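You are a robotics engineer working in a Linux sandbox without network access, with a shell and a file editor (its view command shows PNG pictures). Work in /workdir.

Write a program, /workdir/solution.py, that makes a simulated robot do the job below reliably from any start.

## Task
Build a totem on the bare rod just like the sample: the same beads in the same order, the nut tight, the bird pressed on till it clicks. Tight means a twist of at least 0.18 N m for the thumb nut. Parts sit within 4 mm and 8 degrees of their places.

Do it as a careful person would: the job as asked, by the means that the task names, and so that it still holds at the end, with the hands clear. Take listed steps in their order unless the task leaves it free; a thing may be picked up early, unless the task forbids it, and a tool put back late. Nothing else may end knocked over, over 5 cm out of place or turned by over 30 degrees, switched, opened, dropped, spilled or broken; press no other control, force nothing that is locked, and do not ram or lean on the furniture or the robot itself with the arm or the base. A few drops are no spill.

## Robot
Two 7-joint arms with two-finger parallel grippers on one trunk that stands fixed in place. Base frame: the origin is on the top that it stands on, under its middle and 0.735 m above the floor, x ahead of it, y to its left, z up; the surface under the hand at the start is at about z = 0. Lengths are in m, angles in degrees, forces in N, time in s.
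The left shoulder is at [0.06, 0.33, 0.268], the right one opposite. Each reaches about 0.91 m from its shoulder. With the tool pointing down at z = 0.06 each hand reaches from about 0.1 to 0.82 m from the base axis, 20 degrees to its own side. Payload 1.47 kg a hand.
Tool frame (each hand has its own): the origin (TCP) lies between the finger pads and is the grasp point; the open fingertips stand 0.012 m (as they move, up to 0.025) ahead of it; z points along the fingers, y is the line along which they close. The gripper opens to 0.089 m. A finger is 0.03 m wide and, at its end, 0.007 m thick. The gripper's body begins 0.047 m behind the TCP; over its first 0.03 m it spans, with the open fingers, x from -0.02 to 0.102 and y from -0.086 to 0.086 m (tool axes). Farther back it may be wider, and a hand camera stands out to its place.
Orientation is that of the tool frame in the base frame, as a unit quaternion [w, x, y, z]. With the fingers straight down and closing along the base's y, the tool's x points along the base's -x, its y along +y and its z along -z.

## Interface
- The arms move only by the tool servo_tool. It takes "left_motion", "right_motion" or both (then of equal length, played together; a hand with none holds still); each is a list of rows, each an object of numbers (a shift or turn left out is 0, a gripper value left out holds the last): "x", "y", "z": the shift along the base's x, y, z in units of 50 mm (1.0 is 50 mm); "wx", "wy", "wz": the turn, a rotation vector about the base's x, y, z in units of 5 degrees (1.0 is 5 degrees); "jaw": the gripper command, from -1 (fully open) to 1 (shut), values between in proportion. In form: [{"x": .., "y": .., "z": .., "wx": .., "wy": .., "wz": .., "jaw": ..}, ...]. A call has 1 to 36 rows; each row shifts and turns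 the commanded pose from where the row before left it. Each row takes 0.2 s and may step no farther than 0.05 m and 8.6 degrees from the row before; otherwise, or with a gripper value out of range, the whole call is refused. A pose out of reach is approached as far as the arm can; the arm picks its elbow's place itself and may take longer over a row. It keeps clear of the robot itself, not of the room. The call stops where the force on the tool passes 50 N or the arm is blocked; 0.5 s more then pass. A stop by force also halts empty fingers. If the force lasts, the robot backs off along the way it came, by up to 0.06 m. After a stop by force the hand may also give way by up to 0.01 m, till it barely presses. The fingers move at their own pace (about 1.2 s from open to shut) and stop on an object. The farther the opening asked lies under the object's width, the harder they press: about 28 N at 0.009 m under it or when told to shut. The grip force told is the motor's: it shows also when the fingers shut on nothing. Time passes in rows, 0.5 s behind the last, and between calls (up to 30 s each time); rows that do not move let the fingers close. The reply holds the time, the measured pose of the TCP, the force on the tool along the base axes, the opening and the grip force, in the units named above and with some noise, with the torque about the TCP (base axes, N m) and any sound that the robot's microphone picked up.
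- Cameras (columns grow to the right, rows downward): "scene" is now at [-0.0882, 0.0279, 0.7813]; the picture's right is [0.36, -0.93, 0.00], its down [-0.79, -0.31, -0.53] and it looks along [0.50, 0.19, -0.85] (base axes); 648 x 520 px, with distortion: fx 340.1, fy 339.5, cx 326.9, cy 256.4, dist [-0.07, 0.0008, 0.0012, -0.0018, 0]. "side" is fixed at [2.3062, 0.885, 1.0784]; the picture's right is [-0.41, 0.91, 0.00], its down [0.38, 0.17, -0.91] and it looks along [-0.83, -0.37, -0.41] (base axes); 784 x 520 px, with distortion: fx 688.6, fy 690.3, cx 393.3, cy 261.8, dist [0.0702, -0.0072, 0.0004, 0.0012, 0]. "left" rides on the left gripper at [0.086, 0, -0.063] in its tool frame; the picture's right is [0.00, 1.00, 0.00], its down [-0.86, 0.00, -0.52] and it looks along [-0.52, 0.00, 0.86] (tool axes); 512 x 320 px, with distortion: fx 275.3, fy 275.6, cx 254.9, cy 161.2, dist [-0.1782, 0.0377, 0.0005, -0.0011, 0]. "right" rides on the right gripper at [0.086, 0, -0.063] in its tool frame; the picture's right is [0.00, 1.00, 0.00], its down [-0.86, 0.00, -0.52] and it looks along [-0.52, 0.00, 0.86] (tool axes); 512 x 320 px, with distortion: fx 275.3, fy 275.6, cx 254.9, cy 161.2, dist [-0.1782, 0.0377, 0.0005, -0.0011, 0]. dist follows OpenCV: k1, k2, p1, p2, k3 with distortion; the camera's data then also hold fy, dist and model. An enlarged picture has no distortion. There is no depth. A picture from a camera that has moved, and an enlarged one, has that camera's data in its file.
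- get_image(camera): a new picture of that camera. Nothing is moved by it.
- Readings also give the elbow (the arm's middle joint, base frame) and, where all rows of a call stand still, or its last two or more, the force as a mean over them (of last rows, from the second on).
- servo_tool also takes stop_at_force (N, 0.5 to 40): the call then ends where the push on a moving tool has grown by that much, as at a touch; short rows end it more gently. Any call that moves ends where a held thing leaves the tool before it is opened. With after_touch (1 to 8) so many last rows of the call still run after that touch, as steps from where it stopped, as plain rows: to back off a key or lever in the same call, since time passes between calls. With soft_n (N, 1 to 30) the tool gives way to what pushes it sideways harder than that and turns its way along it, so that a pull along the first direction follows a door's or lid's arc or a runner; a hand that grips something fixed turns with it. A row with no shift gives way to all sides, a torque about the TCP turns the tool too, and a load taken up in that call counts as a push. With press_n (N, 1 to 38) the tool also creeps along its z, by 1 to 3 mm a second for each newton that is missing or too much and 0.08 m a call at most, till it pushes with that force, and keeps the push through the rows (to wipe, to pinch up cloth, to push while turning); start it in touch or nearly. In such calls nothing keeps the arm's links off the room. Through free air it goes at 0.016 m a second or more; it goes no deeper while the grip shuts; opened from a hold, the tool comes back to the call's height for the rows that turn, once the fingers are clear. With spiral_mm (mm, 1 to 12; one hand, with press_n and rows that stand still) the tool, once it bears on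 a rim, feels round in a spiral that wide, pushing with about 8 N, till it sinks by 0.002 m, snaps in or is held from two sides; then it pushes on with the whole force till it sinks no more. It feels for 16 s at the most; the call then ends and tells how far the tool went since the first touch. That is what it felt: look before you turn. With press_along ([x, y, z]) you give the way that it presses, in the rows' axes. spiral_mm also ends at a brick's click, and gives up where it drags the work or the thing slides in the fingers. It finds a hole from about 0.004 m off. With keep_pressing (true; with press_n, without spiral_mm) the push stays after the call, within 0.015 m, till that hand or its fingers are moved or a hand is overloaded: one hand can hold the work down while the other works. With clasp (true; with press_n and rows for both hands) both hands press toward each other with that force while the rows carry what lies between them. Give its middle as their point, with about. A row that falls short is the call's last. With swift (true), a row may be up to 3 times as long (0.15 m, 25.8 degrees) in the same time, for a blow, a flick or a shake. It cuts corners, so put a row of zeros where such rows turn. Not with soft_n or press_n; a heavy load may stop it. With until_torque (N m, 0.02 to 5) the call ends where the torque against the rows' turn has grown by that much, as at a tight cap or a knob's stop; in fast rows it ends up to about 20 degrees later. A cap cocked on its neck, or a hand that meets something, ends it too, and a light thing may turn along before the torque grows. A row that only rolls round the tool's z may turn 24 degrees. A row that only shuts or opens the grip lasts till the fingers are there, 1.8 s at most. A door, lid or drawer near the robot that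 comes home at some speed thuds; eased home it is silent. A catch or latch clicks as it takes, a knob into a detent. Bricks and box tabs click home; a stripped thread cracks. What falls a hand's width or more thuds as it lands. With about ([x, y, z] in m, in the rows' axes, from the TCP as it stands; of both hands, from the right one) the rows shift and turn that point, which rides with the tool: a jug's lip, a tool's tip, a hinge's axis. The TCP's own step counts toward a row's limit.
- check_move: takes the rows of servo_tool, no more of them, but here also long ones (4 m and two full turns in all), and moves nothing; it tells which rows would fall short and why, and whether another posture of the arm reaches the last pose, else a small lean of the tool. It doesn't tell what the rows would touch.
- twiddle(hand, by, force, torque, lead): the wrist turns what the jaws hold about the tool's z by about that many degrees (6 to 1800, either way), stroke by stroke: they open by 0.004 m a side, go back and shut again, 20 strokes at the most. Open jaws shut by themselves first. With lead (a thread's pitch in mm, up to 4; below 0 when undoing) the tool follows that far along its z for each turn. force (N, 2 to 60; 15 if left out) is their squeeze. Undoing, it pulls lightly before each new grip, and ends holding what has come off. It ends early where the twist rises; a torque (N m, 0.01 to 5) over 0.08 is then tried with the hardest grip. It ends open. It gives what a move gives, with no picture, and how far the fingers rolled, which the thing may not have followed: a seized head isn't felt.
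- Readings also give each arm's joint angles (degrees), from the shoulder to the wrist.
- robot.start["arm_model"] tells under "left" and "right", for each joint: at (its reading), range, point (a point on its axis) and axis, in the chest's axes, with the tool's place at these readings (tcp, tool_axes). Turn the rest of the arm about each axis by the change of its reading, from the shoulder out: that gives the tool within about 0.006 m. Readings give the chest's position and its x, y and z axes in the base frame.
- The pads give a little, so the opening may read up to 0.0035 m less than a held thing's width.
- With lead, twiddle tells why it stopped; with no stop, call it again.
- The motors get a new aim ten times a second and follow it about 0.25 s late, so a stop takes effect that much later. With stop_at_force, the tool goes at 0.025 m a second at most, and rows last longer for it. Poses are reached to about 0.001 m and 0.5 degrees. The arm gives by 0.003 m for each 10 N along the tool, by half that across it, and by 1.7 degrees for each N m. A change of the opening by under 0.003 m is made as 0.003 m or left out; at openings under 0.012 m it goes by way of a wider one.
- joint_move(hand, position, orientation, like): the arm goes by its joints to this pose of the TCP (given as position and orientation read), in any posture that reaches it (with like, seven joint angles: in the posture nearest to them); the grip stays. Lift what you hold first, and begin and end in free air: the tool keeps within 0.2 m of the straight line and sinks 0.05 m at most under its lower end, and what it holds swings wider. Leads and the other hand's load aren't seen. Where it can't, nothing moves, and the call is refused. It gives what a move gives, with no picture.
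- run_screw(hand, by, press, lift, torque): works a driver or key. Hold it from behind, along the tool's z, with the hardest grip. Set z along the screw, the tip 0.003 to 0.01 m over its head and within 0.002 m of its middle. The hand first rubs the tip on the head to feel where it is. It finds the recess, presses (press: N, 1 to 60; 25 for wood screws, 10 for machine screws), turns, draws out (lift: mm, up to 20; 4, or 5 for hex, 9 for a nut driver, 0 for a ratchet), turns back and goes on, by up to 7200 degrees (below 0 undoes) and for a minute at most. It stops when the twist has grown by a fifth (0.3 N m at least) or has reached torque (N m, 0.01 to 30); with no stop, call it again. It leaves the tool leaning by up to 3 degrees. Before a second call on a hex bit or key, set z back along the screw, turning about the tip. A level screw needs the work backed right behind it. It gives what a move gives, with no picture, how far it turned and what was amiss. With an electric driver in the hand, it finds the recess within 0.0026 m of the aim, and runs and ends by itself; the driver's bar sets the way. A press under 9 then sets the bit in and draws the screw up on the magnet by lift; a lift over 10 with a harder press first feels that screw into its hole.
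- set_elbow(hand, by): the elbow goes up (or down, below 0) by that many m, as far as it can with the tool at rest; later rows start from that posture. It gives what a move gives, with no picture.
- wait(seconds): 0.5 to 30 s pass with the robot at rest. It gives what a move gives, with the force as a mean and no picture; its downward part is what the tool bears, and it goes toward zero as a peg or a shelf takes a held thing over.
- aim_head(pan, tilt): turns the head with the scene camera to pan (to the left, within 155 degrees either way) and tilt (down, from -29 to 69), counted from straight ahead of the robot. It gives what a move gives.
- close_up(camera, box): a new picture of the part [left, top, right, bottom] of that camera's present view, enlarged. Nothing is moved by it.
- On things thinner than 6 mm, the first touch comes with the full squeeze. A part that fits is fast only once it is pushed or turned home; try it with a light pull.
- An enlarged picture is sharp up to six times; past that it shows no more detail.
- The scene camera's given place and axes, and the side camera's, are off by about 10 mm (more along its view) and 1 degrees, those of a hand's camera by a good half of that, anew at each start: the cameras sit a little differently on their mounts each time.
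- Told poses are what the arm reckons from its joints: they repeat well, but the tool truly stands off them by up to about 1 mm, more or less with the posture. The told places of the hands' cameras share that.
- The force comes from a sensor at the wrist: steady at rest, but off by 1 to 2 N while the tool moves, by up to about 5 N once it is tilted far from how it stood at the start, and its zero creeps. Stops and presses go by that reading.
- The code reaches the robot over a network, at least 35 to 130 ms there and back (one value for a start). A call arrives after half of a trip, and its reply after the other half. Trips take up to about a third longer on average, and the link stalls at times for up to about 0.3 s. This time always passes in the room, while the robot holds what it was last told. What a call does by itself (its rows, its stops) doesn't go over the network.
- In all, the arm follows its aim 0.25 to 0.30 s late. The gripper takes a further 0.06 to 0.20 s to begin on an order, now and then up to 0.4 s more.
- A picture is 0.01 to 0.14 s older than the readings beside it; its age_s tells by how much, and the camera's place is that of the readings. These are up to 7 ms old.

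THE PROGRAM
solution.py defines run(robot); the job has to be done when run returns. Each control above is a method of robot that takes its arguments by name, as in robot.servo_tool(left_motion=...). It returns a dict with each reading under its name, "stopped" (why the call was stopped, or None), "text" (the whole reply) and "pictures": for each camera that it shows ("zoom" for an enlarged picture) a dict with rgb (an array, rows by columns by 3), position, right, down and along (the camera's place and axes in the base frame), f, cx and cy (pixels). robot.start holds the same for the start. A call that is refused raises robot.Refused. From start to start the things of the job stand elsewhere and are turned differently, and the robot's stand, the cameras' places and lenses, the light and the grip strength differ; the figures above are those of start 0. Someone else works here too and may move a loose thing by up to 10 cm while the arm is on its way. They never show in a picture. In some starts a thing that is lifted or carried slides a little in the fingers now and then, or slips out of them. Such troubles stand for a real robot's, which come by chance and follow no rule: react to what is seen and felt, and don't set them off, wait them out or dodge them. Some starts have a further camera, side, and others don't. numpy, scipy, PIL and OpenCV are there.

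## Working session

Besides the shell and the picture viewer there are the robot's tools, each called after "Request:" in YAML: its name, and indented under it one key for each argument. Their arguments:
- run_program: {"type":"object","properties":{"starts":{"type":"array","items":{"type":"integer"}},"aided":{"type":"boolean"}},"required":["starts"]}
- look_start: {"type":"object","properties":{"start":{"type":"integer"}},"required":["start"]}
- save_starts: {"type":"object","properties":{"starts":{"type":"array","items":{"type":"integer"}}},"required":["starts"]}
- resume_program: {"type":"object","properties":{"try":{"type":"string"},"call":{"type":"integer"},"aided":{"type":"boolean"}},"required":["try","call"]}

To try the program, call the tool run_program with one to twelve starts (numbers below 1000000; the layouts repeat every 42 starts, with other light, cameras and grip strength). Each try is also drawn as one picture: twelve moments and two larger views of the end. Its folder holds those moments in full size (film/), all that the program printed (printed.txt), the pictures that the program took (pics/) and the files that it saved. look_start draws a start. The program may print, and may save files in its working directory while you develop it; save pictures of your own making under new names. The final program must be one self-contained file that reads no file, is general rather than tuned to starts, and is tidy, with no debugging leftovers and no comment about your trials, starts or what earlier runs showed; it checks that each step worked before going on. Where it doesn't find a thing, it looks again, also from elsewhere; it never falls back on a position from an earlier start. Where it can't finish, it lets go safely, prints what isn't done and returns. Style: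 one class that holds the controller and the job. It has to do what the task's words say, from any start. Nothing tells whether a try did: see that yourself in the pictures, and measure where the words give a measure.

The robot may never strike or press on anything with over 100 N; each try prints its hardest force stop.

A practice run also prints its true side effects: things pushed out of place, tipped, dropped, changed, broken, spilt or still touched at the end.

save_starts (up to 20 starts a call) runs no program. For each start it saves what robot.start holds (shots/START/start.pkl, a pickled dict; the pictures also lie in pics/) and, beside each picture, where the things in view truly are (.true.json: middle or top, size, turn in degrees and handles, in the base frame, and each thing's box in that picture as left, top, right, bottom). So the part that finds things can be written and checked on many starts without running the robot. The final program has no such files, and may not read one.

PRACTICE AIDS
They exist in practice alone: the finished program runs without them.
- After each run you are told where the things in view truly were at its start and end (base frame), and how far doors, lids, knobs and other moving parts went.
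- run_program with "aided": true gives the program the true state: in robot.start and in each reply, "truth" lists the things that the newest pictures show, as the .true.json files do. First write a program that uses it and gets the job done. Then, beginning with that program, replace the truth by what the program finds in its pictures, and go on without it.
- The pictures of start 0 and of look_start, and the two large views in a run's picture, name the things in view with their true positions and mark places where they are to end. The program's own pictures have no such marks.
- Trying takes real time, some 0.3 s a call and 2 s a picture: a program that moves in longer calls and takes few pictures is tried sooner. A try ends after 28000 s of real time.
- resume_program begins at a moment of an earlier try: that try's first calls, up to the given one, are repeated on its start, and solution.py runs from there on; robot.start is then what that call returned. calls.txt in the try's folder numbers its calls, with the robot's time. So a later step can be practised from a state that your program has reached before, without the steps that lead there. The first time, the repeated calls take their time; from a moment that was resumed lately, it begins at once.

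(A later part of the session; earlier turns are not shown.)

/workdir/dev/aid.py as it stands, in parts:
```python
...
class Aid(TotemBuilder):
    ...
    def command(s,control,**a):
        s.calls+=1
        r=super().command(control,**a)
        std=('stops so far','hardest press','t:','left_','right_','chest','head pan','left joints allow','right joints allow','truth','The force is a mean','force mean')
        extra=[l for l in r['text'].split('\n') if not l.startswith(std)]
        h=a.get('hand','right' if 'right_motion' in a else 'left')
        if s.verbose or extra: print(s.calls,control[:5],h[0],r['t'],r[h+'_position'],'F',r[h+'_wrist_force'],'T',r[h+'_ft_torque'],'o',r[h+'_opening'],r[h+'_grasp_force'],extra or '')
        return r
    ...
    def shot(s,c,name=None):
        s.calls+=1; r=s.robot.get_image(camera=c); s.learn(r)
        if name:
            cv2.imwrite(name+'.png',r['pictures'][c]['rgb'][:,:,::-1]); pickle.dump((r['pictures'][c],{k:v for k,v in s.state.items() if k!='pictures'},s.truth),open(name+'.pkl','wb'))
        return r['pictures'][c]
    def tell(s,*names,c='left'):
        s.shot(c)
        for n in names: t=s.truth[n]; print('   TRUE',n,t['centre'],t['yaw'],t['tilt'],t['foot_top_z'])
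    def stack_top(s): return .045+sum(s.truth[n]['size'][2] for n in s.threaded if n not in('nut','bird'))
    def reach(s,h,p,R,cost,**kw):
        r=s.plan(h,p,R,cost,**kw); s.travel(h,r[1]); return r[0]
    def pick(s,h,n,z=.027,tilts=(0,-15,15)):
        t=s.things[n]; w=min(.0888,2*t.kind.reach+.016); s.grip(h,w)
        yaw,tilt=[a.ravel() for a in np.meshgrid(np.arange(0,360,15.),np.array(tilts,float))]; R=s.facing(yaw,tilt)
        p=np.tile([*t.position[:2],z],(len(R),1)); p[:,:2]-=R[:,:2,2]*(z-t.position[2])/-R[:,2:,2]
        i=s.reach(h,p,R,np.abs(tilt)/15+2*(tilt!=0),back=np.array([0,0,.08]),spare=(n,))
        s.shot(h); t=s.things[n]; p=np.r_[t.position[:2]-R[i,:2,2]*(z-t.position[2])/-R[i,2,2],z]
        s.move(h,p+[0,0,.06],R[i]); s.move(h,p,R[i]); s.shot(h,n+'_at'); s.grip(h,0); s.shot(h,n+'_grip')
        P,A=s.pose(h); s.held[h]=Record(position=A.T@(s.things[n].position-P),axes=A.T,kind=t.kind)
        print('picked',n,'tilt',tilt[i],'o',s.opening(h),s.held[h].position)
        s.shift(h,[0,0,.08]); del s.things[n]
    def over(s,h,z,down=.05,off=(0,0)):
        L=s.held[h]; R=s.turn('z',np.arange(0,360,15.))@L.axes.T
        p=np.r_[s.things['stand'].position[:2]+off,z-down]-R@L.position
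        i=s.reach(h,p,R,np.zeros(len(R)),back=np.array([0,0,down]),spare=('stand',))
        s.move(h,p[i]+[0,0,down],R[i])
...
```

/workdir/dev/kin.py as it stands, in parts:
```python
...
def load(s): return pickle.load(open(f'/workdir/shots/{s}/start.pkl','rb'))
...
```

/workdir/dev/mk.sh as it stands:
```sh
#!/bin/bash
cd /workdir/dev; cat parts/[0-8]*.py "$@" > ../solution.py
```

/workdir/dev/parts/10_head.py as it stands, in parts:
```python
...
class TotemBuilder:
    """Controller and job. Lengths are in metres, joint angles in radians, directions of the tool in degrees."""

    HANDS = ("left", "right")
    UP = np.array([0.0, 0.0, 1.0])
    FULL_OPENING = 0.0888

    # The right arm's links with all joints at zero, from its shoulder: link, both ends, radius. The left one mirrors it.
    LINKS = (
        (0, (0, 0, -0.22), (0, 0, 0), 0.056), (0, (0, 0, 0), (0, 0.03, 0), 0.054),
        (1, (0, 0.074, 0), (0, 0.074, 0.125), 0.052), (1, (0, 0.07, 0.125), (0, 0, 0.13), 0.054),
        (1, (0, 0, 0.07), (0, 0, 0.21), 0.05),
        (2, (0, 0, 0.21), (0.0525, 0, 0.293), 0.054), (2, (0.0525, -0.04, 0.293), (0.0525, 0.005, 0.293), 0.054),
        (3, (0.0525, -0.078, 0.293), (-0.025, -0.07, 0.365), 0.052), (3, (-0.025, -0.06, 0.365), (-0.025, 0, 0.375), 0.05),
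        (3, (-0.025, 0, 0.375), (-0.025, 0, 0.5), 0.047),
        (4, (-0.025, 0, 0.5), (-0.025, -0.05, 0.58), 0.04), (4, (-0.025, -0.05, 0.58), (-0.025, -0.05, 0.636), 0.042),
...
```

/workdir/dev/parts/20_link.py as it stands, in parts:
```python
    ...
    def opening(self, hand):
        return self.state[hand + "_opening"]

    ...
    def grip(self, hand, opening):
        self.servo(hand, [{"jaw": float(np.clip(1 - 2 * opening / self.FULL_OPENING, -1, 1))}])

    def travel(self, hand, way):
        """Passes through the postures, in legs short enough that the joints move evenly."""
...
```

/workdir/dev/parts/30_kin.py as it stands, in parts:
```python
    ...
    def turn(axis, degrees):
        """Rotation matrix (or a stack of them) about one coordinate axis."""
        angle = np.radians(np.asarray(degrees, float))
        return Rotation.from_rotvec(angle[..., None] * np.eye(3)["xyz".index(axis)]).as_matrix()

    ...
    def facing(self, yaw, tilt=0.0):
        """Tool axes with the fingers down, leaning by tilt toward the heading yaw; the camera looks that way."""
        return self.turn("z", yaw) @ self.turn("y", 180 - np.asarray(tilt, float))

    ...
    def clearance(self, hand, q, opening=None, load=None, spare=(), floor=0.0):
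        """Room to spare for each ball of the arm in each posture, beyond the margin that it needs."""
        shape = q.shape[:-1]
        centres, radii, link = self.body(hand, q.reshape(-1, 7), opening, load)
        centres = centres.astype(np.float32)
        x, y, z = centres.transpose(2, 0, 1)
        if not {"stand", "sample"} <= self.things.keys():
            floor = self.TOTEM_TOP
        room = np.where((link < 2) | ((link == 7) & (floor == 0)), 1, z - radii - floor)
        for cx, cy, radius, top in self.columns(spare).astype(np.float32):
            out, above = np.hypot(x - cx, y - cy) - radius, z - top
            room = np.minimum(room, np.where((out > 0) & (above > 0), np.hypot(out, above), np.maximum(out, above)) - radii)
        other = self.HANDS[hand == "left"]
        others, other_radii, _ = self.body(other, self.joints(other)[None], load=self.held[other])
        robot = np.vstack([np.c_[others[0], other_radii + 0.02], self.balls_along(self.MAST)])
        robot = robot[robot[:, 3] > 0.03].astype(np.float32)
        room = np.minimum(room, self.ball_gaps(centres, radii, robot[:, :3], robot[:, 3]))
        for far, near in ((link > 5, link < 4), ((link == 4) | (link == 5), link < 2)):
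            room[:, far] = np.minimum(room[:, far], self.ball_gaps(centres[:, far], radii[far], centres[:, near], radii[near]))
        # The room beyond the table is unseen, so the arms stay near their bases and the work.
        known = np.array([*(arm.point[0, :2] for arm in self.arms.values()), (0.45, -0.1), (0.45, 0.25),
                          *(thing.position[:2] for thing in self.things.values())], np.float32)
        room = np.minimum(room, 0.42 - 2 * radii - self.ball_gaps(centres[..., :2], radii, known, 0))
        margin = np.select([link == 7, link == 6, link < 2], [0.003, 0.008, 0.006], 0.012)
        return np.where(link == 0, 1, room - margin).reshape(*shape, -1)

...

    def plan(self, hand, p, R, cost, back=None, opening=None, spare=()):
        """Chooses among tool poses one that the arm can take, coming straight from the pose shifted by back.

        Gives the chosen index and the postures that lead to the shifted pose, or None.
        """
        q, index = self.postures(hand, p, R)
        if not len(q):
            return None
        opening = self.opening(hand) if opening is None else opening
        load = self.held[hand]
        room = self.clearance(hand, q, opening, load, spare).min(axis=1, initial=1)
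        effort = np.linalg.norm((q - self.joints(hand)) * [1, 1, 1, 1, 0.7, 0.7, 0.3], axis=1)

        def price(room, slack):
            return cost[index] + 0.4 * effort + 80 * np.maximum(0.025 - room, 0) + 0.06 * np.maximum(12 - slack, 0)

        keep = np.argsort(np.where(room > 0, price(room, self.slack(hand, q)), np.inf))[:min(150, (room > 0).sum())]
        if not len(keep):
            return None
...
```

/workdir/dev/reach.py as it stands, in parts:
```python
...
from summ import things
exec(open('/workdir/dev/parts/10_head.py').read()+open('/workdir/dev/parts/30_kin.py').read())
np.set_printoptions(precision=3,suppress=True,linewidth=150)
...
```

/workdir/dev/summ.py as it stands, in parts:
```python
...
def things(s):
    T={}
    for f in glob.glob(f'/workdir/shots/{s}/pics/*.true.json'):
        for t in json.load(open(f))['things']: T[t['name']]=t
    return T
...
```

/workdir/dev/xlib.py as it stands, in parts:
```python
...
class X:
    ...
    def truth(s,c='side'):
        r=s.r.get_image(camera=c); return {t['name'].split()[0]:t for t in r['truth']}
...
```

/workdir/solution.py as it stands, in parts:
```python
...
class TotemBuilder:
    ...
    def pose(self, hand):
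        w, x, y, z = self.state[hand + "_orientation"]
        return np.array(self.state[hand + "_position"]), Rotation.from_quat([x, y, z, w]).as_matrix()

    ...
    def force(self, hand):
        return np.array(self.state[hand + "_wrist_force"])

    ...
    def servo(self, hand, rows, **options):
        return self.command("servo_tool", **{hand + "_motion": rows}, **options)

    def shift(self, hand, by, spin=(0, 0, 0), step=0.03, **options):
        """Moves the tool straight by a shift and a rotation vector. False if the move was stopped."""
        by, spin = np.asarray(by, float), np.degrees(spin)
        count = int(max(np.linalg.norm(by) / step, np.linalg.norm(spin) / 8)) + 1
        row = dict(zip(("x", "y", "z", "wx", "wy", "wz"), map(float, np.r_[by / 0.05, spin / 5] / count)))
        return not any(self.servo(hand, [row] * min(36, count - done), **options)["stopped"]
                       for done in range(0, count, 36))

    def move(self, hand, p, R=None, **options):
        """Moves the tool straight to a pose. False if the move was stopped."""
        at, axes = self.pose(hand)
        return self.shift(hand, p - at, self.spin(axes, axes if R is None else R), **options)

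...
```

Request:
resume_program:
  try: "016_start22"
  call: 199
  aided: true

```text
start 22: the program ran to its end; ended at 410 s after 52 calls; force stops 0; side effects: totem bird is still touched; picture: runs/019_start22/film.png
truly, at the start (base frame, m): totem stand middle [0.377, 0.19, 0.144], turned 46.0 degrees; ball bead middle [0.54, 0.112, 0.02], turned 135.0 degrees; saucer bead middle [0.537, 0.223, 0.009], turned 103.0 degrees; melon bead middle [0.624, 0.083, 0.018], turned 61.0 degrees; drum bead middle [0.455, 0.301, 0.015], turned 82.0 degrees; diamond bead middle [0.292, 0.093, 0.015], turned -157.0 degrees; bell bead middle [0.721, 0.193, 0.017], turned -6.0 degrees; berry bead middle [0.424, 0.025, 0.014], turned 36.0 degrees; thumb nut middle [0.287, -0.051, 0.007], turned -167.0 degrees; bird finial middle [0.611, 0.292, 0.012], turned -123.0 degrees; barrel bead middle [0.361, -0.021, 0.023], turned 45.0 degrees; sample totem middle [0.38, 0.455, 0.163], turned 85.0 degrees; cone bead middle [0.495, -0.014, 0.016], turned 45.0 degrees
truly, at the end (base frame, m): totem stand middle [0.377, 0.19, 0.144], turned 45.0 degrees; ball bead middle [0.377, 0.191, 0.065], turned 137.0 degrees; saucer bead middle [0.377, 0.191, 0.094], turned 90.0 degrees; melon bead middle [0.377, 0.191, 0.121], turned 63.0 degrees; drum bead middle [0.378, 0.19, 0.154], turned 62.0 degrees; diamond bead middle [0.377, 0.19, 0.184], turned -139.0 degrees; bell bead middle [0.377, 0.191, 0.216], turned -24.0 degrees; berry bead middle [0.377, 0.191, 0.246], turned 19.0 degrees; thumb nut middle [0.377, 0.19, 0.267], turned 177.0 degrees; bird finial middle [0.375, 0.196, 0.331], turned -35.0 degrees; sample totem middle [0.38, 0.455, 0.163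], turned 85.0 degrees; barrel bead middle [0.361, -0.021, 0.023], turned 45.0 degrees; cone bead middle [0.495, -0.014, 0.016], turned 45.0 degrees
as was asked; the commanded pose now lies on the row's line, as far along as the tool got"]
19 servo l 380.0 [0.3821, 0.2008, 0.3236] F [0.6, 0.5, 0.3] T [-0.04, -0.1, 0.21] o 0.062 27.7 ["stopped in row 6 (left hand): the force on the tool changed by as much as was asked; the commanded pose now lies on the row's line, as far along as the tool got"]
29 servo l 389.4 [0.3811, 0.2023, 0.3244] F [-0.1, 1.2, 0.8] T [-0.02, -0.07, 0.21] o 0.062 27.3 ["stopped in row 6 (left hand): the force on the tool changed by as much as was asked; the commanded pose now lies on the row's line, as far along as the tool got"]
34 servo l 393.9 [0.3858, 0.1995, 0.3244] F [0.0, 1.3, 0.7] T [-0.01, -0.06, 0.19] o 0.062 27.6 ["stopped in row 5 (left hand): the force on the tool changed by as much as was asked; the commanded pose now lies on the row's line, as far along as the tool got"]
39 servo l 398.5 [0.3821, 0.203, 0.3244] F [0.1, 1.2, 0.7] T [-0.02, -0.07, 0.19] o 0.062 27.5 ["stopped in row 5 (left hand): the force on the tool changed by as much as was asked; the commanded pose now lies on the row's line, as far along as the tool got"]
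44 servo l 403.2 [0.386, 0.1997, 0.3245] F [-0.1, 1.5, 0.8] T [-0.01, -0.07, 0.22] o 0.062 27.6 ["stopped in row 5 (left hand): the force on the tool changed by as much as was asked; the commanded pose now lies on the row's line, as far along as the tool got"]
49 servo l 407.7 [0.382, 0.2042, 0.3241] F [0.0, 1.3, 0.7] T [-0.05, -0.05, 0.2] o 0.062 27.0 ["stopped in row 5 (left hand): the force on the tool changed by as much as was asked; the commanded pose now lies on the row's line, as far along as the tool got"]
0 0 False depth 2.9 [ 0.7 -0.9 -0.2] [0.376, 0.192, 0.31] 1 [0.377, 0.19, 0.144] 0
0 1 True depth 7.0 [ 0.3 -2.3  0.2] [0.376, 0.192, 0.305] 1 [0.377, 0.19, 0.144] 0
1.5 0 False depth 2.3 [-0.5  0.1  0. ] [0.377, 0.192, 0.31] 3 [0.377, 0.19, 0.144] 0
1.5 1 False depth 1.7 [ 0.1 -0.5  0.4] [0.376, 0.193, 0.311] 3 [0.377, 0.19, 0.144] 0
2.5 0 True depth 7.2 [-0.8 -0.1  0.2] [0.377, 0.192, 0.305] 3 [0.377, 0.19, 0.144] 0
2.5 1 False depth 1.0 [-0.3  0.1  0.6] [0.375, 0.194, 0.312] 3 [0.377, 0.19, 0.144] 0
3.5 0 False depth 1.0 [0.  0.  0.6] [0.379, 0.192, 0.312] 2 [0.377, 0.19, 0.144] 0
3.5 1 False depth 1.0 [-0.1 -0.1  0.6] [0.376, 0.195, 0.311] 3 [0.377, 0.19, 0.144] 0
4.5 0 False depth 0.9 [-0.2  0.1  0.5] [0.38, 0.192, 0.312] 2 [0.377, 0.19, 0.144] 0
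4.5 1 False depth 1.3 [0.  0.  0.8] [0.376, 0.196, 0.311] 3 [0.377, 0.19, 0.144] 0
```

Request:
resume_program:
  try: "011_start22"
  call: 19
  aided: true

```text
start 22: the program ran to its end; ended at 73 s after 52 calls; force stops 0; side effects: totem teal ball is still touched; picture: runs/020_start22/film.png
truly, at the start (base frame, m): totem stand middle [0.377, 0.19, 0.144], turned 46.0 degrees; ball bead middle [0.54, 0.112, 0.02], turned 135.0 degrees; saucer bead middle [0.537, 0.223, 0.009], turned 103.0 degrees; melon bead middle [0.624, 0.083, 0.018], turned 61.0 degrees; drum bead middle [0.455, 0.301, 0.015], turned 82.0 degrees; diamond bead middle [0.292, 0.093, 0.015], turned -157.0 degrees; bell bead middle [0.721, 0.193, 0.017], turned -6.0 degrees; berry bead middle [0.424, 0.025, 0.014], turned 36.0 degrees; thumb nut middle [0.287, -0.051, 0.007], turned -167.0 degrees; bird finial middle [0.611, 0.292, 0.012], turned -123.0 degrees; barrel bead middle [0.361, -0.021, 0.023], turned 45.0 degrees; sample totem middle [0.38, 0.455, 0.163], turned 85.0 degrees; cone bead middle [0.495, -0.014, 0.016], turned 45.0 degrees
truly, at the end (base frame, m): totem stand middle [0.377, 0.19, 0.144], turned 46.0 degrees; ball bead middle [0.377, 0.195, 0.328], turned 135.0 degrees; saucer bead middle [0.537, 0.223, 0.009], turned 103.0 degrees; melon bead middle [0.624, 0.083, 0.018], turned 61.0 degrees; drum bead middle [0.455, 0.301, 0.015], turned 82.0 degrees; diamond bead middle [0.292, 0.093, 0.015], turned -157.0 degrees; bell bead middle [0.721, 0.193, 0.017], turned -6.0 degrees; berry bead middle [0.424, 0.025, 0.014], turned 36.0 degrees; thumb nut middle [0.287, -0.051, 0.007], turned -167.0 degrees; bird finial middle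 [0.611, 0.292, 0.012], turned -123.0 degrees; sample totem middle [0.38, 0.455, 0.163], turned 85.0 degrees; barrel bead middle [0.361, -0.021, 0.023], turned 45.0 degrees; cone bead middle [0.495, -0.014, 0.016], turned 45.0 degrees
ball [0.377, 0.19, 0.328] [0.377  0.1904 0.3352]
24 servo l 47.5 [0.3791, 0.1903, 0.3134] F [-0.7, 0.4, 0.0] T [0.02, 0.06, 0.01] o 0.0473 27.2 ["stopped in row 6 (left hand): the force on the tool changed by as much as was asked; the commanded pose now lies on the row's line, as far along as the tool got"]
34 servo l 57.3 [0.3808, 0.1901, 0.3147] F [-0.5, 0.1, 0.4] T [0.03, 0.0, 0.01] o 0.0473 27.6 ["stopped in row 5 (left hand): the force on the tool changed by as much as was asked; the commanded pose now lies on the row's line, as far along as the tool got"]
39 servo l 62.0 [0.3778, 0.1928, 0.3136] F [-0.6, -0.6, 0.3] T [-0.01, 0.01, 0.0] o 0.0473 27.0 ["stopped in row 6 (left hand): the force on the tool changed by as much as was asked; the commanded pose now lies on the row's line, as far along as the tool got"]
44 servo l 66.5 [0.382, 0.19, 0.3149] F [-0.7, -0.2, 0.4] T [0.07, -0.03, 0.0] o 0.0473 27.1 ["stopped in row 5 (left hand): the force on the tool changed by as much as was asked; the commanded pose now lies on the row's line, as far along as the tool got"]
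49 servo l 71.1 [0.3774, 0.1952, 0.3148] F [-0.5, -0.2, 0.2] T [0.07, -0.01, 0.01] o 0.0473 27.1 ["stopped in row 6 (left hand): the force on the tool changed by as much as was asked; the commanded pose now lies on the row's line, as far along as the tool got"]
0 0 True depth 11.5 [0.  0.1 0.1] [0.377, 0.19, 0.297] 0 [0.377, 0.19, 0.144] 0
0 1 True depth 11.8 [0.1 0.1 0.1] [0.377, 0.19, 0.296] 0 [0.377, 0.19, 0.144] 0
1.5 0 True depth 11.2 [0.1 0.1 0.1] [0.378, 0.19, 0.297] 0 [0.377, 0.19, 0.144] 0
1.5 1 True depth 11.2 [0.3 0.1 0.1] [0.377, 0.191, 0.297] 0 [0.377, 0.19, 0.144] 0
2.5 0 False depth 1.6 [-0.7  0.7  0.5] [0.379, 0.19, 0.307] 0 [0.377, 0.19, 0.144] 0
2.5 1 True depth 12.3 [ 0.2 -0.1 -0.2] [0.377, 0.192, 0.296] 1 [0.377, 0.19, 0.144] 0
3.5 0 False depth 0.5 [-0.3  0.3  0.8] [0.381, 0.19, 0.308] 1 [0.377, 0.19, 0.144] 0
3.5 1 False depth 0.7 [-0.3 -0.6  0.2] [0.378, 0.193, 0.307] 1 [0.377, 0.19, 0.144] 0
4.5 0 False depth 0.3 [-0.4  0.   0.9] [0.382, 0.19, 0.308] 1 [0.377, 0.19, 0.144] 0
4.5 1 False depth 0.4 [-0.2  0.1  0.7] [0.377, 0.195, 0.308] 1 [0.377, 0.19, 0.144] 0
```

```bash
cd /workdir/dev; cat > e.py <<'E'
def run(robot):
    s=Aid(robot); h='left'; s.command('wait',seconds=.5)
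    p0,R0=s.pose(h); f0=s.force(h); out=[]
    s.shot(h); n=max((t['centre'][2],n) for n,t in s.truth.items())[1]; t=s.truth[n]; print(n,t['centre'],p0)
    gap=t['foot_top_z'][0]-.288
    for d in ((2.5,0),(0,3),(-3.5,-1),(2,-4)):
        d=np.r_[d,0]/1000
        s.move(h,p0+d+[0,0,-gap+.004],R0); ok=s.shift(h,[0,0,-.011],step=.002,stop_at_force=3); t0=s.state['t']
        r=s.servo(h,[{}]*2,press_n=5,spiral_mm=5,press_along=[0,0,-1]); s.shot(h)
        out.append((d*1000,ok,round(r['t']-t0),'depth %.1f'%((p0[2]-gap-s.pose(h)[0][2])*1000),s.force(h)-f0,s.truth[n]['centre'],s.truth[n]['tilt'],s.truth['stand']['centre'],r['text'].split('\n')[-1][:150]))
        s.move(h,np.r_[s.pose(h)[0][:2],p0[2]-gap+.01])
    for o in out: print(*o)
E
./mk.sh aid.py e.py; sed -i "s/std=('stops so far',/std=('stopped in row','stops so far',/" ../solution.py
```

```text
(no output)
```

Request:
resume_program:
  try: "011_start22"
  call: 164
  aided: true

```text
start 22: the program ran to its end; ended at 225 s after 22 calls; force stops 0; side effects: totem nut is still touched; picture: runs/021_start22/film.png
truly, at the start (base frame, m): totem stand middle [0.377, 0.19, 0.144], turned 46.0 degrees; ball bead middle [0.54, 0.112, 0.02], turned 135.0 degrees; saucer bead middle [0.537, 0.223, 0.009], turned 103.0 degrees; melon bead middle [0.624, 0.083, 0.018], turned 61.0 degrees; drum bead middle [0.455, 0.301, 0.015], turned 82.0 degrees; diamond bead middle [0.292, 0.093, 0.015], turned -157.0 degrees; bell bead middle [0.721, 0.193, 0.017], turned -6.0 degrees; berry bead middle [0.424, 0.025, 0.014], turned 36.0 degrees; thumb nut middle [0.287, -0.051, 0.007], turned -167.0 degrees; bird finial middle [0.611, 0.292, 0.012], turned -123.0 degrees; barrel bead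 middle [0.361, -0.021, 0.023], turned 45.0 degrees; sample totem middle [0.38, 0.455, 0.163], turned 85.0 degrees; cone bead middle [0.495, -0.014, 0.016], turned 45.0 degrees
truly, at the end (base frame, m): totem stand middle [0.371, 0.196, 0.144], turned 47.0 degrees; ball bead middle [0.37, 0.197, 0.065], turned 138.0 degrees; saucer bead middle [0.37, 0.197, 0.094], turned 92.0 degrees; melon bead middle [0.37, 0.197, 0.121], turned 64.0 degrees; drum bead middle [0.37, 0.197, 0.154], turned 64.0 degrees; diamond bead middle [0.37, 0.197, 0.184], turned -137.0 degrees; bell bead middle [0.37, 0.197, 0.216], turned -22.0 degrees; berry bead middle [0.37, 0.197, 0.247], turned 20.0 degrees; thumb nut middle [0.375, 0.185, 0.306], turned -124.0 degrees; bird finial middle [0.611, 0.292, 0.012], turned -123.0 degrees; barrel bead middle [0.361, -0.021, 0.023], turned 45.0 degrees; sample totem middle [0.38, 0.455, 0.163], turned 85.0 degrees; cone bead middle [0.495, -0.014, 0.016], turned 45.0 degrees
nut [0.376, 0.191, 0.319] [0.3763 0.191  0.339 ]
5 servo l 181.0 [0.3771, 0.1904, 0.2934] F [0.4, -0.4, -1.8] T [0.06, -0.12, 0.01] o 0.0275 27.8 ['the left tool went since the first touch: [-0.002, -0.0009, -0.021]']
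10 servo l 190.6 [0.3774, 0.191, 0.2937] F [0.2, -0.1, 0.8] T [-0.04, -0.05, 0.01] o 0.0275 27.9 ['the left tool went since the first touch: [0.0006, -0.0033, -0.0204]']
15 servo l 202.2 [0.3754, 0.192, 0.2941] F [0.0, 0.3, 0.7] T [-0.02, -0.05, 0.01] o 0.0275 27.4 ['the left tool went since the first touch: [0.0026, 0.0029, -0.0205]']
20 servo l 223.0 [0.373, 0.1838, 0.3119] F [-5.9, -2.8, 3.8] T [-0.03, 0.16, 0.09] o 0.0275 27.9 ['the left tool went since the first touch: [-0.0056, -0.003, -0.0007]']
[2.5 0.  0. ] False 7 depth 21.6 [ 0.7 -0.1 -1.3] [0.377, 0.19, 0.274] 0 [0.377, 0.19, 0.144] stopped in row 2 (left hand): it sank and bears again, or is held from two sides; the commanded pose is now the measured one
[0. 3. 0.] False 6 depth 21.3 [0.5 0.2 1.3] [0.377, 0.191, 0.274] 0 [0.377, 0.191, 0.144] stopped in row 2 (left hand): it sank and bears again, or is held from two sides; the commanded pose is now the measured one
[-3.5 -1.   0. ] False 7 depth 20.9 [0.3 0.6 1.2] [0.375, 0.192, 0.274] 0 [0.375, 0.192, 0.144] stopped in row 2 (left hand): it sank and bears again, or is held from two sides; the commanded pose is now the measured one
[ 2. -4.  0.] False 17 depth 3.1 [-5.6 -2.5  4.3] [0.373, 0.183, 0.292] 0 [0.371, 0.196, 0.144] chest axes: [[1.0, 0.0, 0.0001], [0.0, 1.0, 0.0], [-0.0001, 0.0, 1.0]]
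```

Request:
resume_program:
  try: "016_start22"
  call: 199
  aided: true

```text
start 22: the program ran to its end; ended at 398 s after 22 calls; force stops 0; side effects: totem bird is still touched; picture: runs/022_start22/film.png
truly, at the start (base frame, m): totem stand middle [0.377, 0.19, 0.144], turned 46.0 degrees; ball bead middle [0.54, 0.112, 0.02], turned 135.0 degrees; saucer bead middle [0.537, 0.223, 0.009], turned 103.0 degrees; melon bead middle [0.624, 0.083, 0.018], turned 61.0 degrees; drum bead middle [0.455, 0.301, 0.015], turned 82.0 degrees; diamond bead middle [0.292, 0.093, 0.015], turned -157.0 degrees; bell bead middle [0.721, 0.193, 0.017], turned -6.0 degrees; berry bead middle [0.424, 0.025, 0.014], turned 36.0 degrees; thumb nut middle [0.287, -0.051, 0.007], turned -167.0 degrees; bird finial middle [0.611, 0.292, 0.012], turned -123.0 degrees; barrel bead middle [0.361, -0.021, 0.023], turned 45.0 degrees; sample totem middle [0.38, 0.455, 0.163], turned 85.0 degrees; cone bead middle [0.495, -0.014, 0.016], turned 45.0 degrees
truly, at the end (base frame, m): totem stand middle [0.377, 0.19, 0.144], turned 45.0 degrees; ball bead middle [0.377, 0.191, 0.065], turned 137.0 degrees; saucer bead middle [0.377, 0.191, 0.094], turned 90.0 degrees; melon bead middle [0.377, 0.191, 0.121], turned 63.0 degrees; drum bead middle [0.378, 0.19, 0.154], turned 62.0 degrees; diamond bead middle [0.377, 0.19, 0.184], turned -139.0 degrees; bell bead middle [0.377, 0.191, 0.216], turned -24.0 degrees; berry bead middle [0.377, 0.191, 0.246], turned 19.0 degrees; thumb nut middle [0.377, 0.19, 0.267], turned 177.0 degrees; bird finial middle [0.376, 0.19, 0.322], turned -36.0 degrees; sample totem middle [0.38, 0.455, 0.163], turned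 85.0 degrees; barrel bead middle [0.361, -0.021, 0.023], turned 45.0 degrees; cone bead middle [0.495, -0.014, 0.016], turned 45.0 degrees
bird [0.376, 0.192, 0.329] [0.3817 0.1993 0.3424]
5 servo l 369.4 [0.383, 0.1985, 0.3172] F [-0.6, 1.7, 1.5] T [0.03, -0.05, 0.16] o 0.062 27.3 ['the left tool went since the first touch: [-0.0015, -0.0005, -0.0068]']
10 servo l 377.9 [0.3826, 0.1986, 0.3171] F [-0.1, 0.9, 1.2] T [0.01, -0.08, 0.17] o 0.062 27.5 ['the left tool went since the first touch: [0.0005, -0.0037, -0.0074]']
15 servo l 387.6 [0.382, 0.1984, 0.3168] F [-0.1, 1.3, 1.4] T [0.0, -0.02, 0.21] o 0.062 27.7 ['the left tool went since the first touch: [0.0034, 0.0005, -0.0076]']
20 servo l 396.5 [0.3822, 0.1975, 0.3165] F [-0.2, 2.1, 1.5] T [0.04, -0.04, 0.21] o 0.062 27.1 ['the left tool went since the first touch: [-0.0015, 0.002, -0.0079]']
[2.5 0.  0. ] False 4 depth 8.2 [-0.5  0.2  1.7] [0.377, 0.191, 0.304] 1 [0.377, 0.19, 0.144] stopped in row 2 (left hand): it sank and bears again, or is held from two sides; the commanded pose is now the measured one
[0. 3. 0.] False 5 depth 8.3 [ 0.  -0.6  1.4] [0.376, 0.191, 0.304] 1 [0.377, 0.19, 0.144] stopped in row 2 (left hand): it sank and bears again, or is held from two sides; the commanded pose is now the measured one
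[-3.5 -1.   0. ] False 6 depth 8.6 [ 0.  -0.2  1.6] [0.376, 0.191, 0.304] 1 [0.377, 0.19, 0.144] stopped in row 2 (left hand): it sank and bears again, or is held from two sides; the commanded pose is now the measured one
[ 2. -4.  0.] False 6 depth 8.9 [-0.1  0.6  1.7] [0.376, 0.19, 0.304] 0 [0.377, 0.19, 0.144] stopped in row 2 (left hand): it sank and bears again, or is held from two sides; the commanded pose is now the measured one
```

```bash
cd /workdir; df -h . | tail -1; ls runs/011_start22/pics | head -8; ls runs/011_start22/pics | wc -l; du -sh runs; cat runs/011_start22/pics/$(ls runs/011_start22/pics | grep json | sed -n 6p) | cut -c1-600; python3 - <<'E'
import sys; sys.path.insert(0,'dev')
from kin import load
import numpy as np
for k in range(42):
    d=load(k); print(k,np.round(d['left_position'],2),np.round(d['right_position'],2),np.round(d['right_joint angles']).astype(int).tolist()) if k%3==0 else 0
E
```

```text
/dev/vda        252G  1.8G   80G   3% /
000_left.json
000_left.png
000_right.json
000_right.png
000_scene.json
000_scene.png
000_side.json
000_side.png
102
199M	runs
{"position": [0.4567, 0.0904, 0.0908], "right": [-0.254, 0.9673, 0.0026], "down": [0.8305, 0.2167, 0.5132], "along": [0.4958, 0.1325, -0.8583], "f": 275.3, "cx": 254.9, "cy": 161.2, "fy": 275.6, "dist": [-0.1782, 0.0377, 0.0005, -0.0011, 0], "model": "radial", "age_s": 0.044}
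0 [0.33 0.42 0.36] [ 0.55 -0.33  0.22] [105, -37, -89, 111, -39, 73, -152]
3 [0.42 0.41 0.27] [ 0.46 -0.03  0.26] [24, 5, 14, 106, -1, 69, -142]
6 [0.37 0.38 0.3 ] [0.46 0.   0.34] [30, 9, 11, 87, -2, 84, -139]
9 [0.41 0.43 0.27] [ 0.39 -0.03  0.34] [36, -7, 5, 106, 1, 80, -139]
12 [0.45 0.49 0.33] [0.46 0.02 0.36] [34, 12, 8, 81, -2, 88, -138]
15 [0.41 0.37 0.35] [0.46 0.01 0.36] [30, 10, 11, 82, -2, 87, -138]
18 [0.36 0.29 0.36] [ 0.38 -0.11  0.34] [54, -19, -16, 117, -5, 82, -140]
21 [0.38 0.46 0.34] [0.39 0.07 0.29] [46, 7, 4, 98, 0, 75, -129]
24 [0.26 0.3  0.32] [ 0.54 -0.03  0.28] [5, 19, 33, 87, -11, 77, -141]
27 [0.44 0.45 0.35] [0.46 0.02 0.35] [32, 11, 10, 84, -2, 85, -138]
30 [0.38 0.27 0.31] [ 0.46 -0.05  0.34] [28, 2, 7, 96, 0, 82, -145]
33 [0.33 0.33 0.37] [0.46 0.   0.3 ] [29, 9, 11, 95, -2, 77, -139]
36 [0.38 0.26 0.32] [ 0.38 -0.09  0.35] [47, -15, -9, 113, -2, 82, -141]
39 [0.48 0.43 0.26] [ 0.57 -0.09  0.28] [19, 18, 7, 86, -2, 76, -154]
```

```bash
cd /workdir/dev; cat >> parts/30_kin.py <<'E'

    def reach(self, hands, p, R, cost, **options):
        """Takes the first hand that can do so to one of the tool poses (see plan). Gives hand and index, or None."""
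        for hand in hands:
            for parking in (False, True):
                if parking and not self.park(self.other(hand)):
                    break
                found = self.plan(hand, p, R, cost, **options)
                if found:
                    return (hand, found[0]) if self.travel(hand, found[1]) else None
        return None

    def other(self, hand):
        return self.HANDS[hand == "left"]

    def park(self, hand):
        """Folds an arm up beside its shoulder, turned away from the work. True if it was moved."""
        shoulder = self.arms[hand].point[0]
        heading, out = (grid.ravel() for grid in np.meshgrid(np.arange(-15, 100, 15.0), (0.25, 0.3)))
        yaw = heading * np.sign(shoulder[1])
        p = self.turn("z", yaw)[:, :, 0] * out[:, None] + [*shoulder[:2], 0.42]
        if np.linalg.norm(p - self.pose(hand)[0], axis=1).min() < 0.01:
            return False
        found = self.plan(hand, p, self.facing(yaw + 180), np.abs(heading - 60) / 20)
        return bool(found) and self.travel(hand, found[1])

    def watch(self, hands, target, distances, pitches, yaws=range(0, 360, 20)):
        """Points a hand's camera at the target, preferring the first distance and pitch (from straight down)."""
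        distance, pitch, yaw = (grid.ravel() for grid in np.meshgrid(distances, pitches, yaws))
        R = self.facing(yaw, pitch - self.CAMERA_PITCH)
        p = target - distance[:, None] * self.facing(yaw, pitch)[:, :, 2] - R @ self.CAMERA_PLACE
        found = self.reach(hands, p, R, np.abs(distance - distances[0]) * 20 + np.abs(pitch - pitches[0]) / 10, floor=0.06)
        return found and found[0]
E
python3 - <<'E'
s=open('/workdir/dev/parts/30_kin.py').read()
s=s.replace("back=None, opening=None, spare=()):","back=None, opening=None, spare=(), floor=0.0):")
s=s.replace("room = self.clearance(hand, q, opening, load, spare).min(axis=1, initial=1)","room = self.clearance(hand, q, opening, load, spare, floor).min(axis=1)")
s=s.replace('other = self.HANDS[hand == "left"]','other = self.other(hand)')
open('/workdir/dev/parts/30_kin.py','w').write(s)
s=open('/workdir/dev/parts/10_head.py').read()
s=s.replace("    FULL_OPENING = 0.0888\n","    FULL_OPENING = 0.0888\n    CAMERA_PLACE, CAMERA_PITCH = np.array([0.086, 0.0, -0.063]), 31.2\n")
open('/workdir/dev/parts/10_head.py','w').write(s)
s=open('/workdir/dev/aid.py').read()
s=s.replace("def reach(s,h,p,R,cost,**kw):\n        r=s.plan(h,p,R,cost,**kw); s.travel(h,r[1]); return r[0]\n","def go(s,h,p,R,cost,**kw): return s.reach([h],p,R,cost,**kw)[1]\n").replace("s.reach(h,","s.go(h,")
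s=s.replace("cv2.imwrite(name+'.png',r['pictures'][c]['rgb'][:,:,::-1]); pickle.dump((r['pictures'][c],{k:v for k,v in s.state.items() if k!='pictures'},s.truth)","cv2.imwrite(name+'.png',r['pictures'][c]['rgb'][:,:,::-1]); pickle.dump((r['pictures'][c],{k:v for k,v in s.state.items() if k!='pictures'},s.truth,c)")
s=s.replace("std=('stops so far',","std=('heard: thud','stopped in row','stops so far',")
open('/workdir/dev/aid.py','w').write(s)
E
cat > e.py <<'E'
def zoom(s,h,pts,name):
    pic=s.shot(h,name); C=np.array([pic['right'],pic['down'],pic['along']]); q=(np.array(pts)-pic['position'])@C.T; x=q[:,:2]/q[:,2:]; x=x*(1-.178*(x**2).sum(1,keepdims=True))*275+[255,161]
    b=np.clip(np.r_[x.min(0)-15,x.max(0)+15],0,[512,320,512,320]); s.calls+=1
    z=s.robot.close_up(camera=h,box=[int(a) for a in b])['pictures']['zoom']
    cv2.imwrite(name+'Z.png',z['rgb'][:,:,::-1]); pickle.dump((z,{k:v for k,v in s.state.items() if k!='pictures'},s.truth,h),open(name+'Z.pkl','wb'))
def run(robot):
    s=Aid(robot); h='right'; known=s.things; s.things={}; s.blind=True
    p,R=s.pose(h); s.move(h,np.r_[p[:2],.41])
    for i,y in enumerate((125,90,55)):
        known.update(s.things); s.things={}
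        if s.watch([h],[.35,.25,.1],[.65,.7],[45,35],[y,y-10,y+10]): s.shot(h,f'R{i}')
        else: print('no view R',i)
    known.update(s.things); s.things=known
    s.park(h); h='left'
    for i,(t,y) in enumerate((((.3,.05),300),((.6,.05),20),((.55,.35),100),((.25,.4),190))):
        if s.watch([h],[*t,0],[.5,.55,.6],[20,30,10],np.arange(-40,41,20)+y): s.shot(h,f'L{i}')
        else: print('no view L',i)
    S=s.things['sample'].position
    g=s.watch(s.HANDS,S+[0,0,.16],[.36,.42,.5],[70,60,50])
    if g: zoom(s,g,[S+[0,0,.04],S+[0,0,.33]],'sample')
    else: print('no sample view')
    S=s.things['stand'].position
    yaw=np.arange(0,360,20.); 
    for i in range(3):
        r=s.reach([h],np.tile(S+[0,0,.325],(len(yaw),1)),s.facing(yaw),yaw*0,spare=('stand',))
        if r: s.shot(h,f'rod{i}'); y=yaw[r[1]]; yaw=yaw[np.abs((yaw-y+180)%360-180)>85]
        if not len(yaw): break
    for n in 'ball saucer melon drum diamond bell berry'.split():
        try:
            s.pick(h,n)
        except TypeError: print('cannot pick',n); continue
        H=s.held[h].kind.height; s.over(h,.288+.035+H/2); s.shot(h,n+'_over'); t=s.truth[n]
        P,A=s.pose(h); d=np.array(t['centre'])-P-A@s.held[h].position
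        if np.abs(d).max()>.0025 or t['tilt']>2: print('SLID',n,d*1000,t['centre'],t['tilt'],s.opening(h))
        if s.opening(h)<.01: s.held[h]=None; s.grip(h,.08); continue
        s.shift(h,[*-d[:2],-.015]); ok=s.shift(h,[0,0,-.02-min(H+.004,.288-s.stack_top()-.002)],stop_at_force=3)
        s.grip(h,s.opening(h)+.014); s.held[h]=None; s.threaded.append(n); s.shift(h,[0,0,.06]); s.shot(h,n+'_on')
    for n in ('bird','nut'):
        if s.watch([h],s.things[n].position,[.2,.25],[20,30,40]): s.shot(h,n+'_look')
    try:
        s.pick(h,'nut',z=.0265); s.over(h,.32,down=.03); s.shot(h,'nut_over'); s.tell('nut')
    except TypeError: print('cannot pick nut')
E
sed -i "s/s.move(h,p+\[0,0,.06\],R\[i\]); s.move(h,p,R\[i\])/s.shot(h,n+'_pre'); s.move(h,p+[0,0,.06],R[i]); s.move(h,p,R[i])/; s/        s.shot(h); t=s.things\[n\]; p=np.r_/        s.shot(h); print('MOVED',n,s.things[n].position-t.position) if np.abs(s.things[n].position-t.position).max()>.003 else 0; t=s.things[n]; p=np.r_/; s/^        print('picked'.*$/        pass/" aid.py; ./mk.sh aid.py e.py
```

```text
(no output)
```

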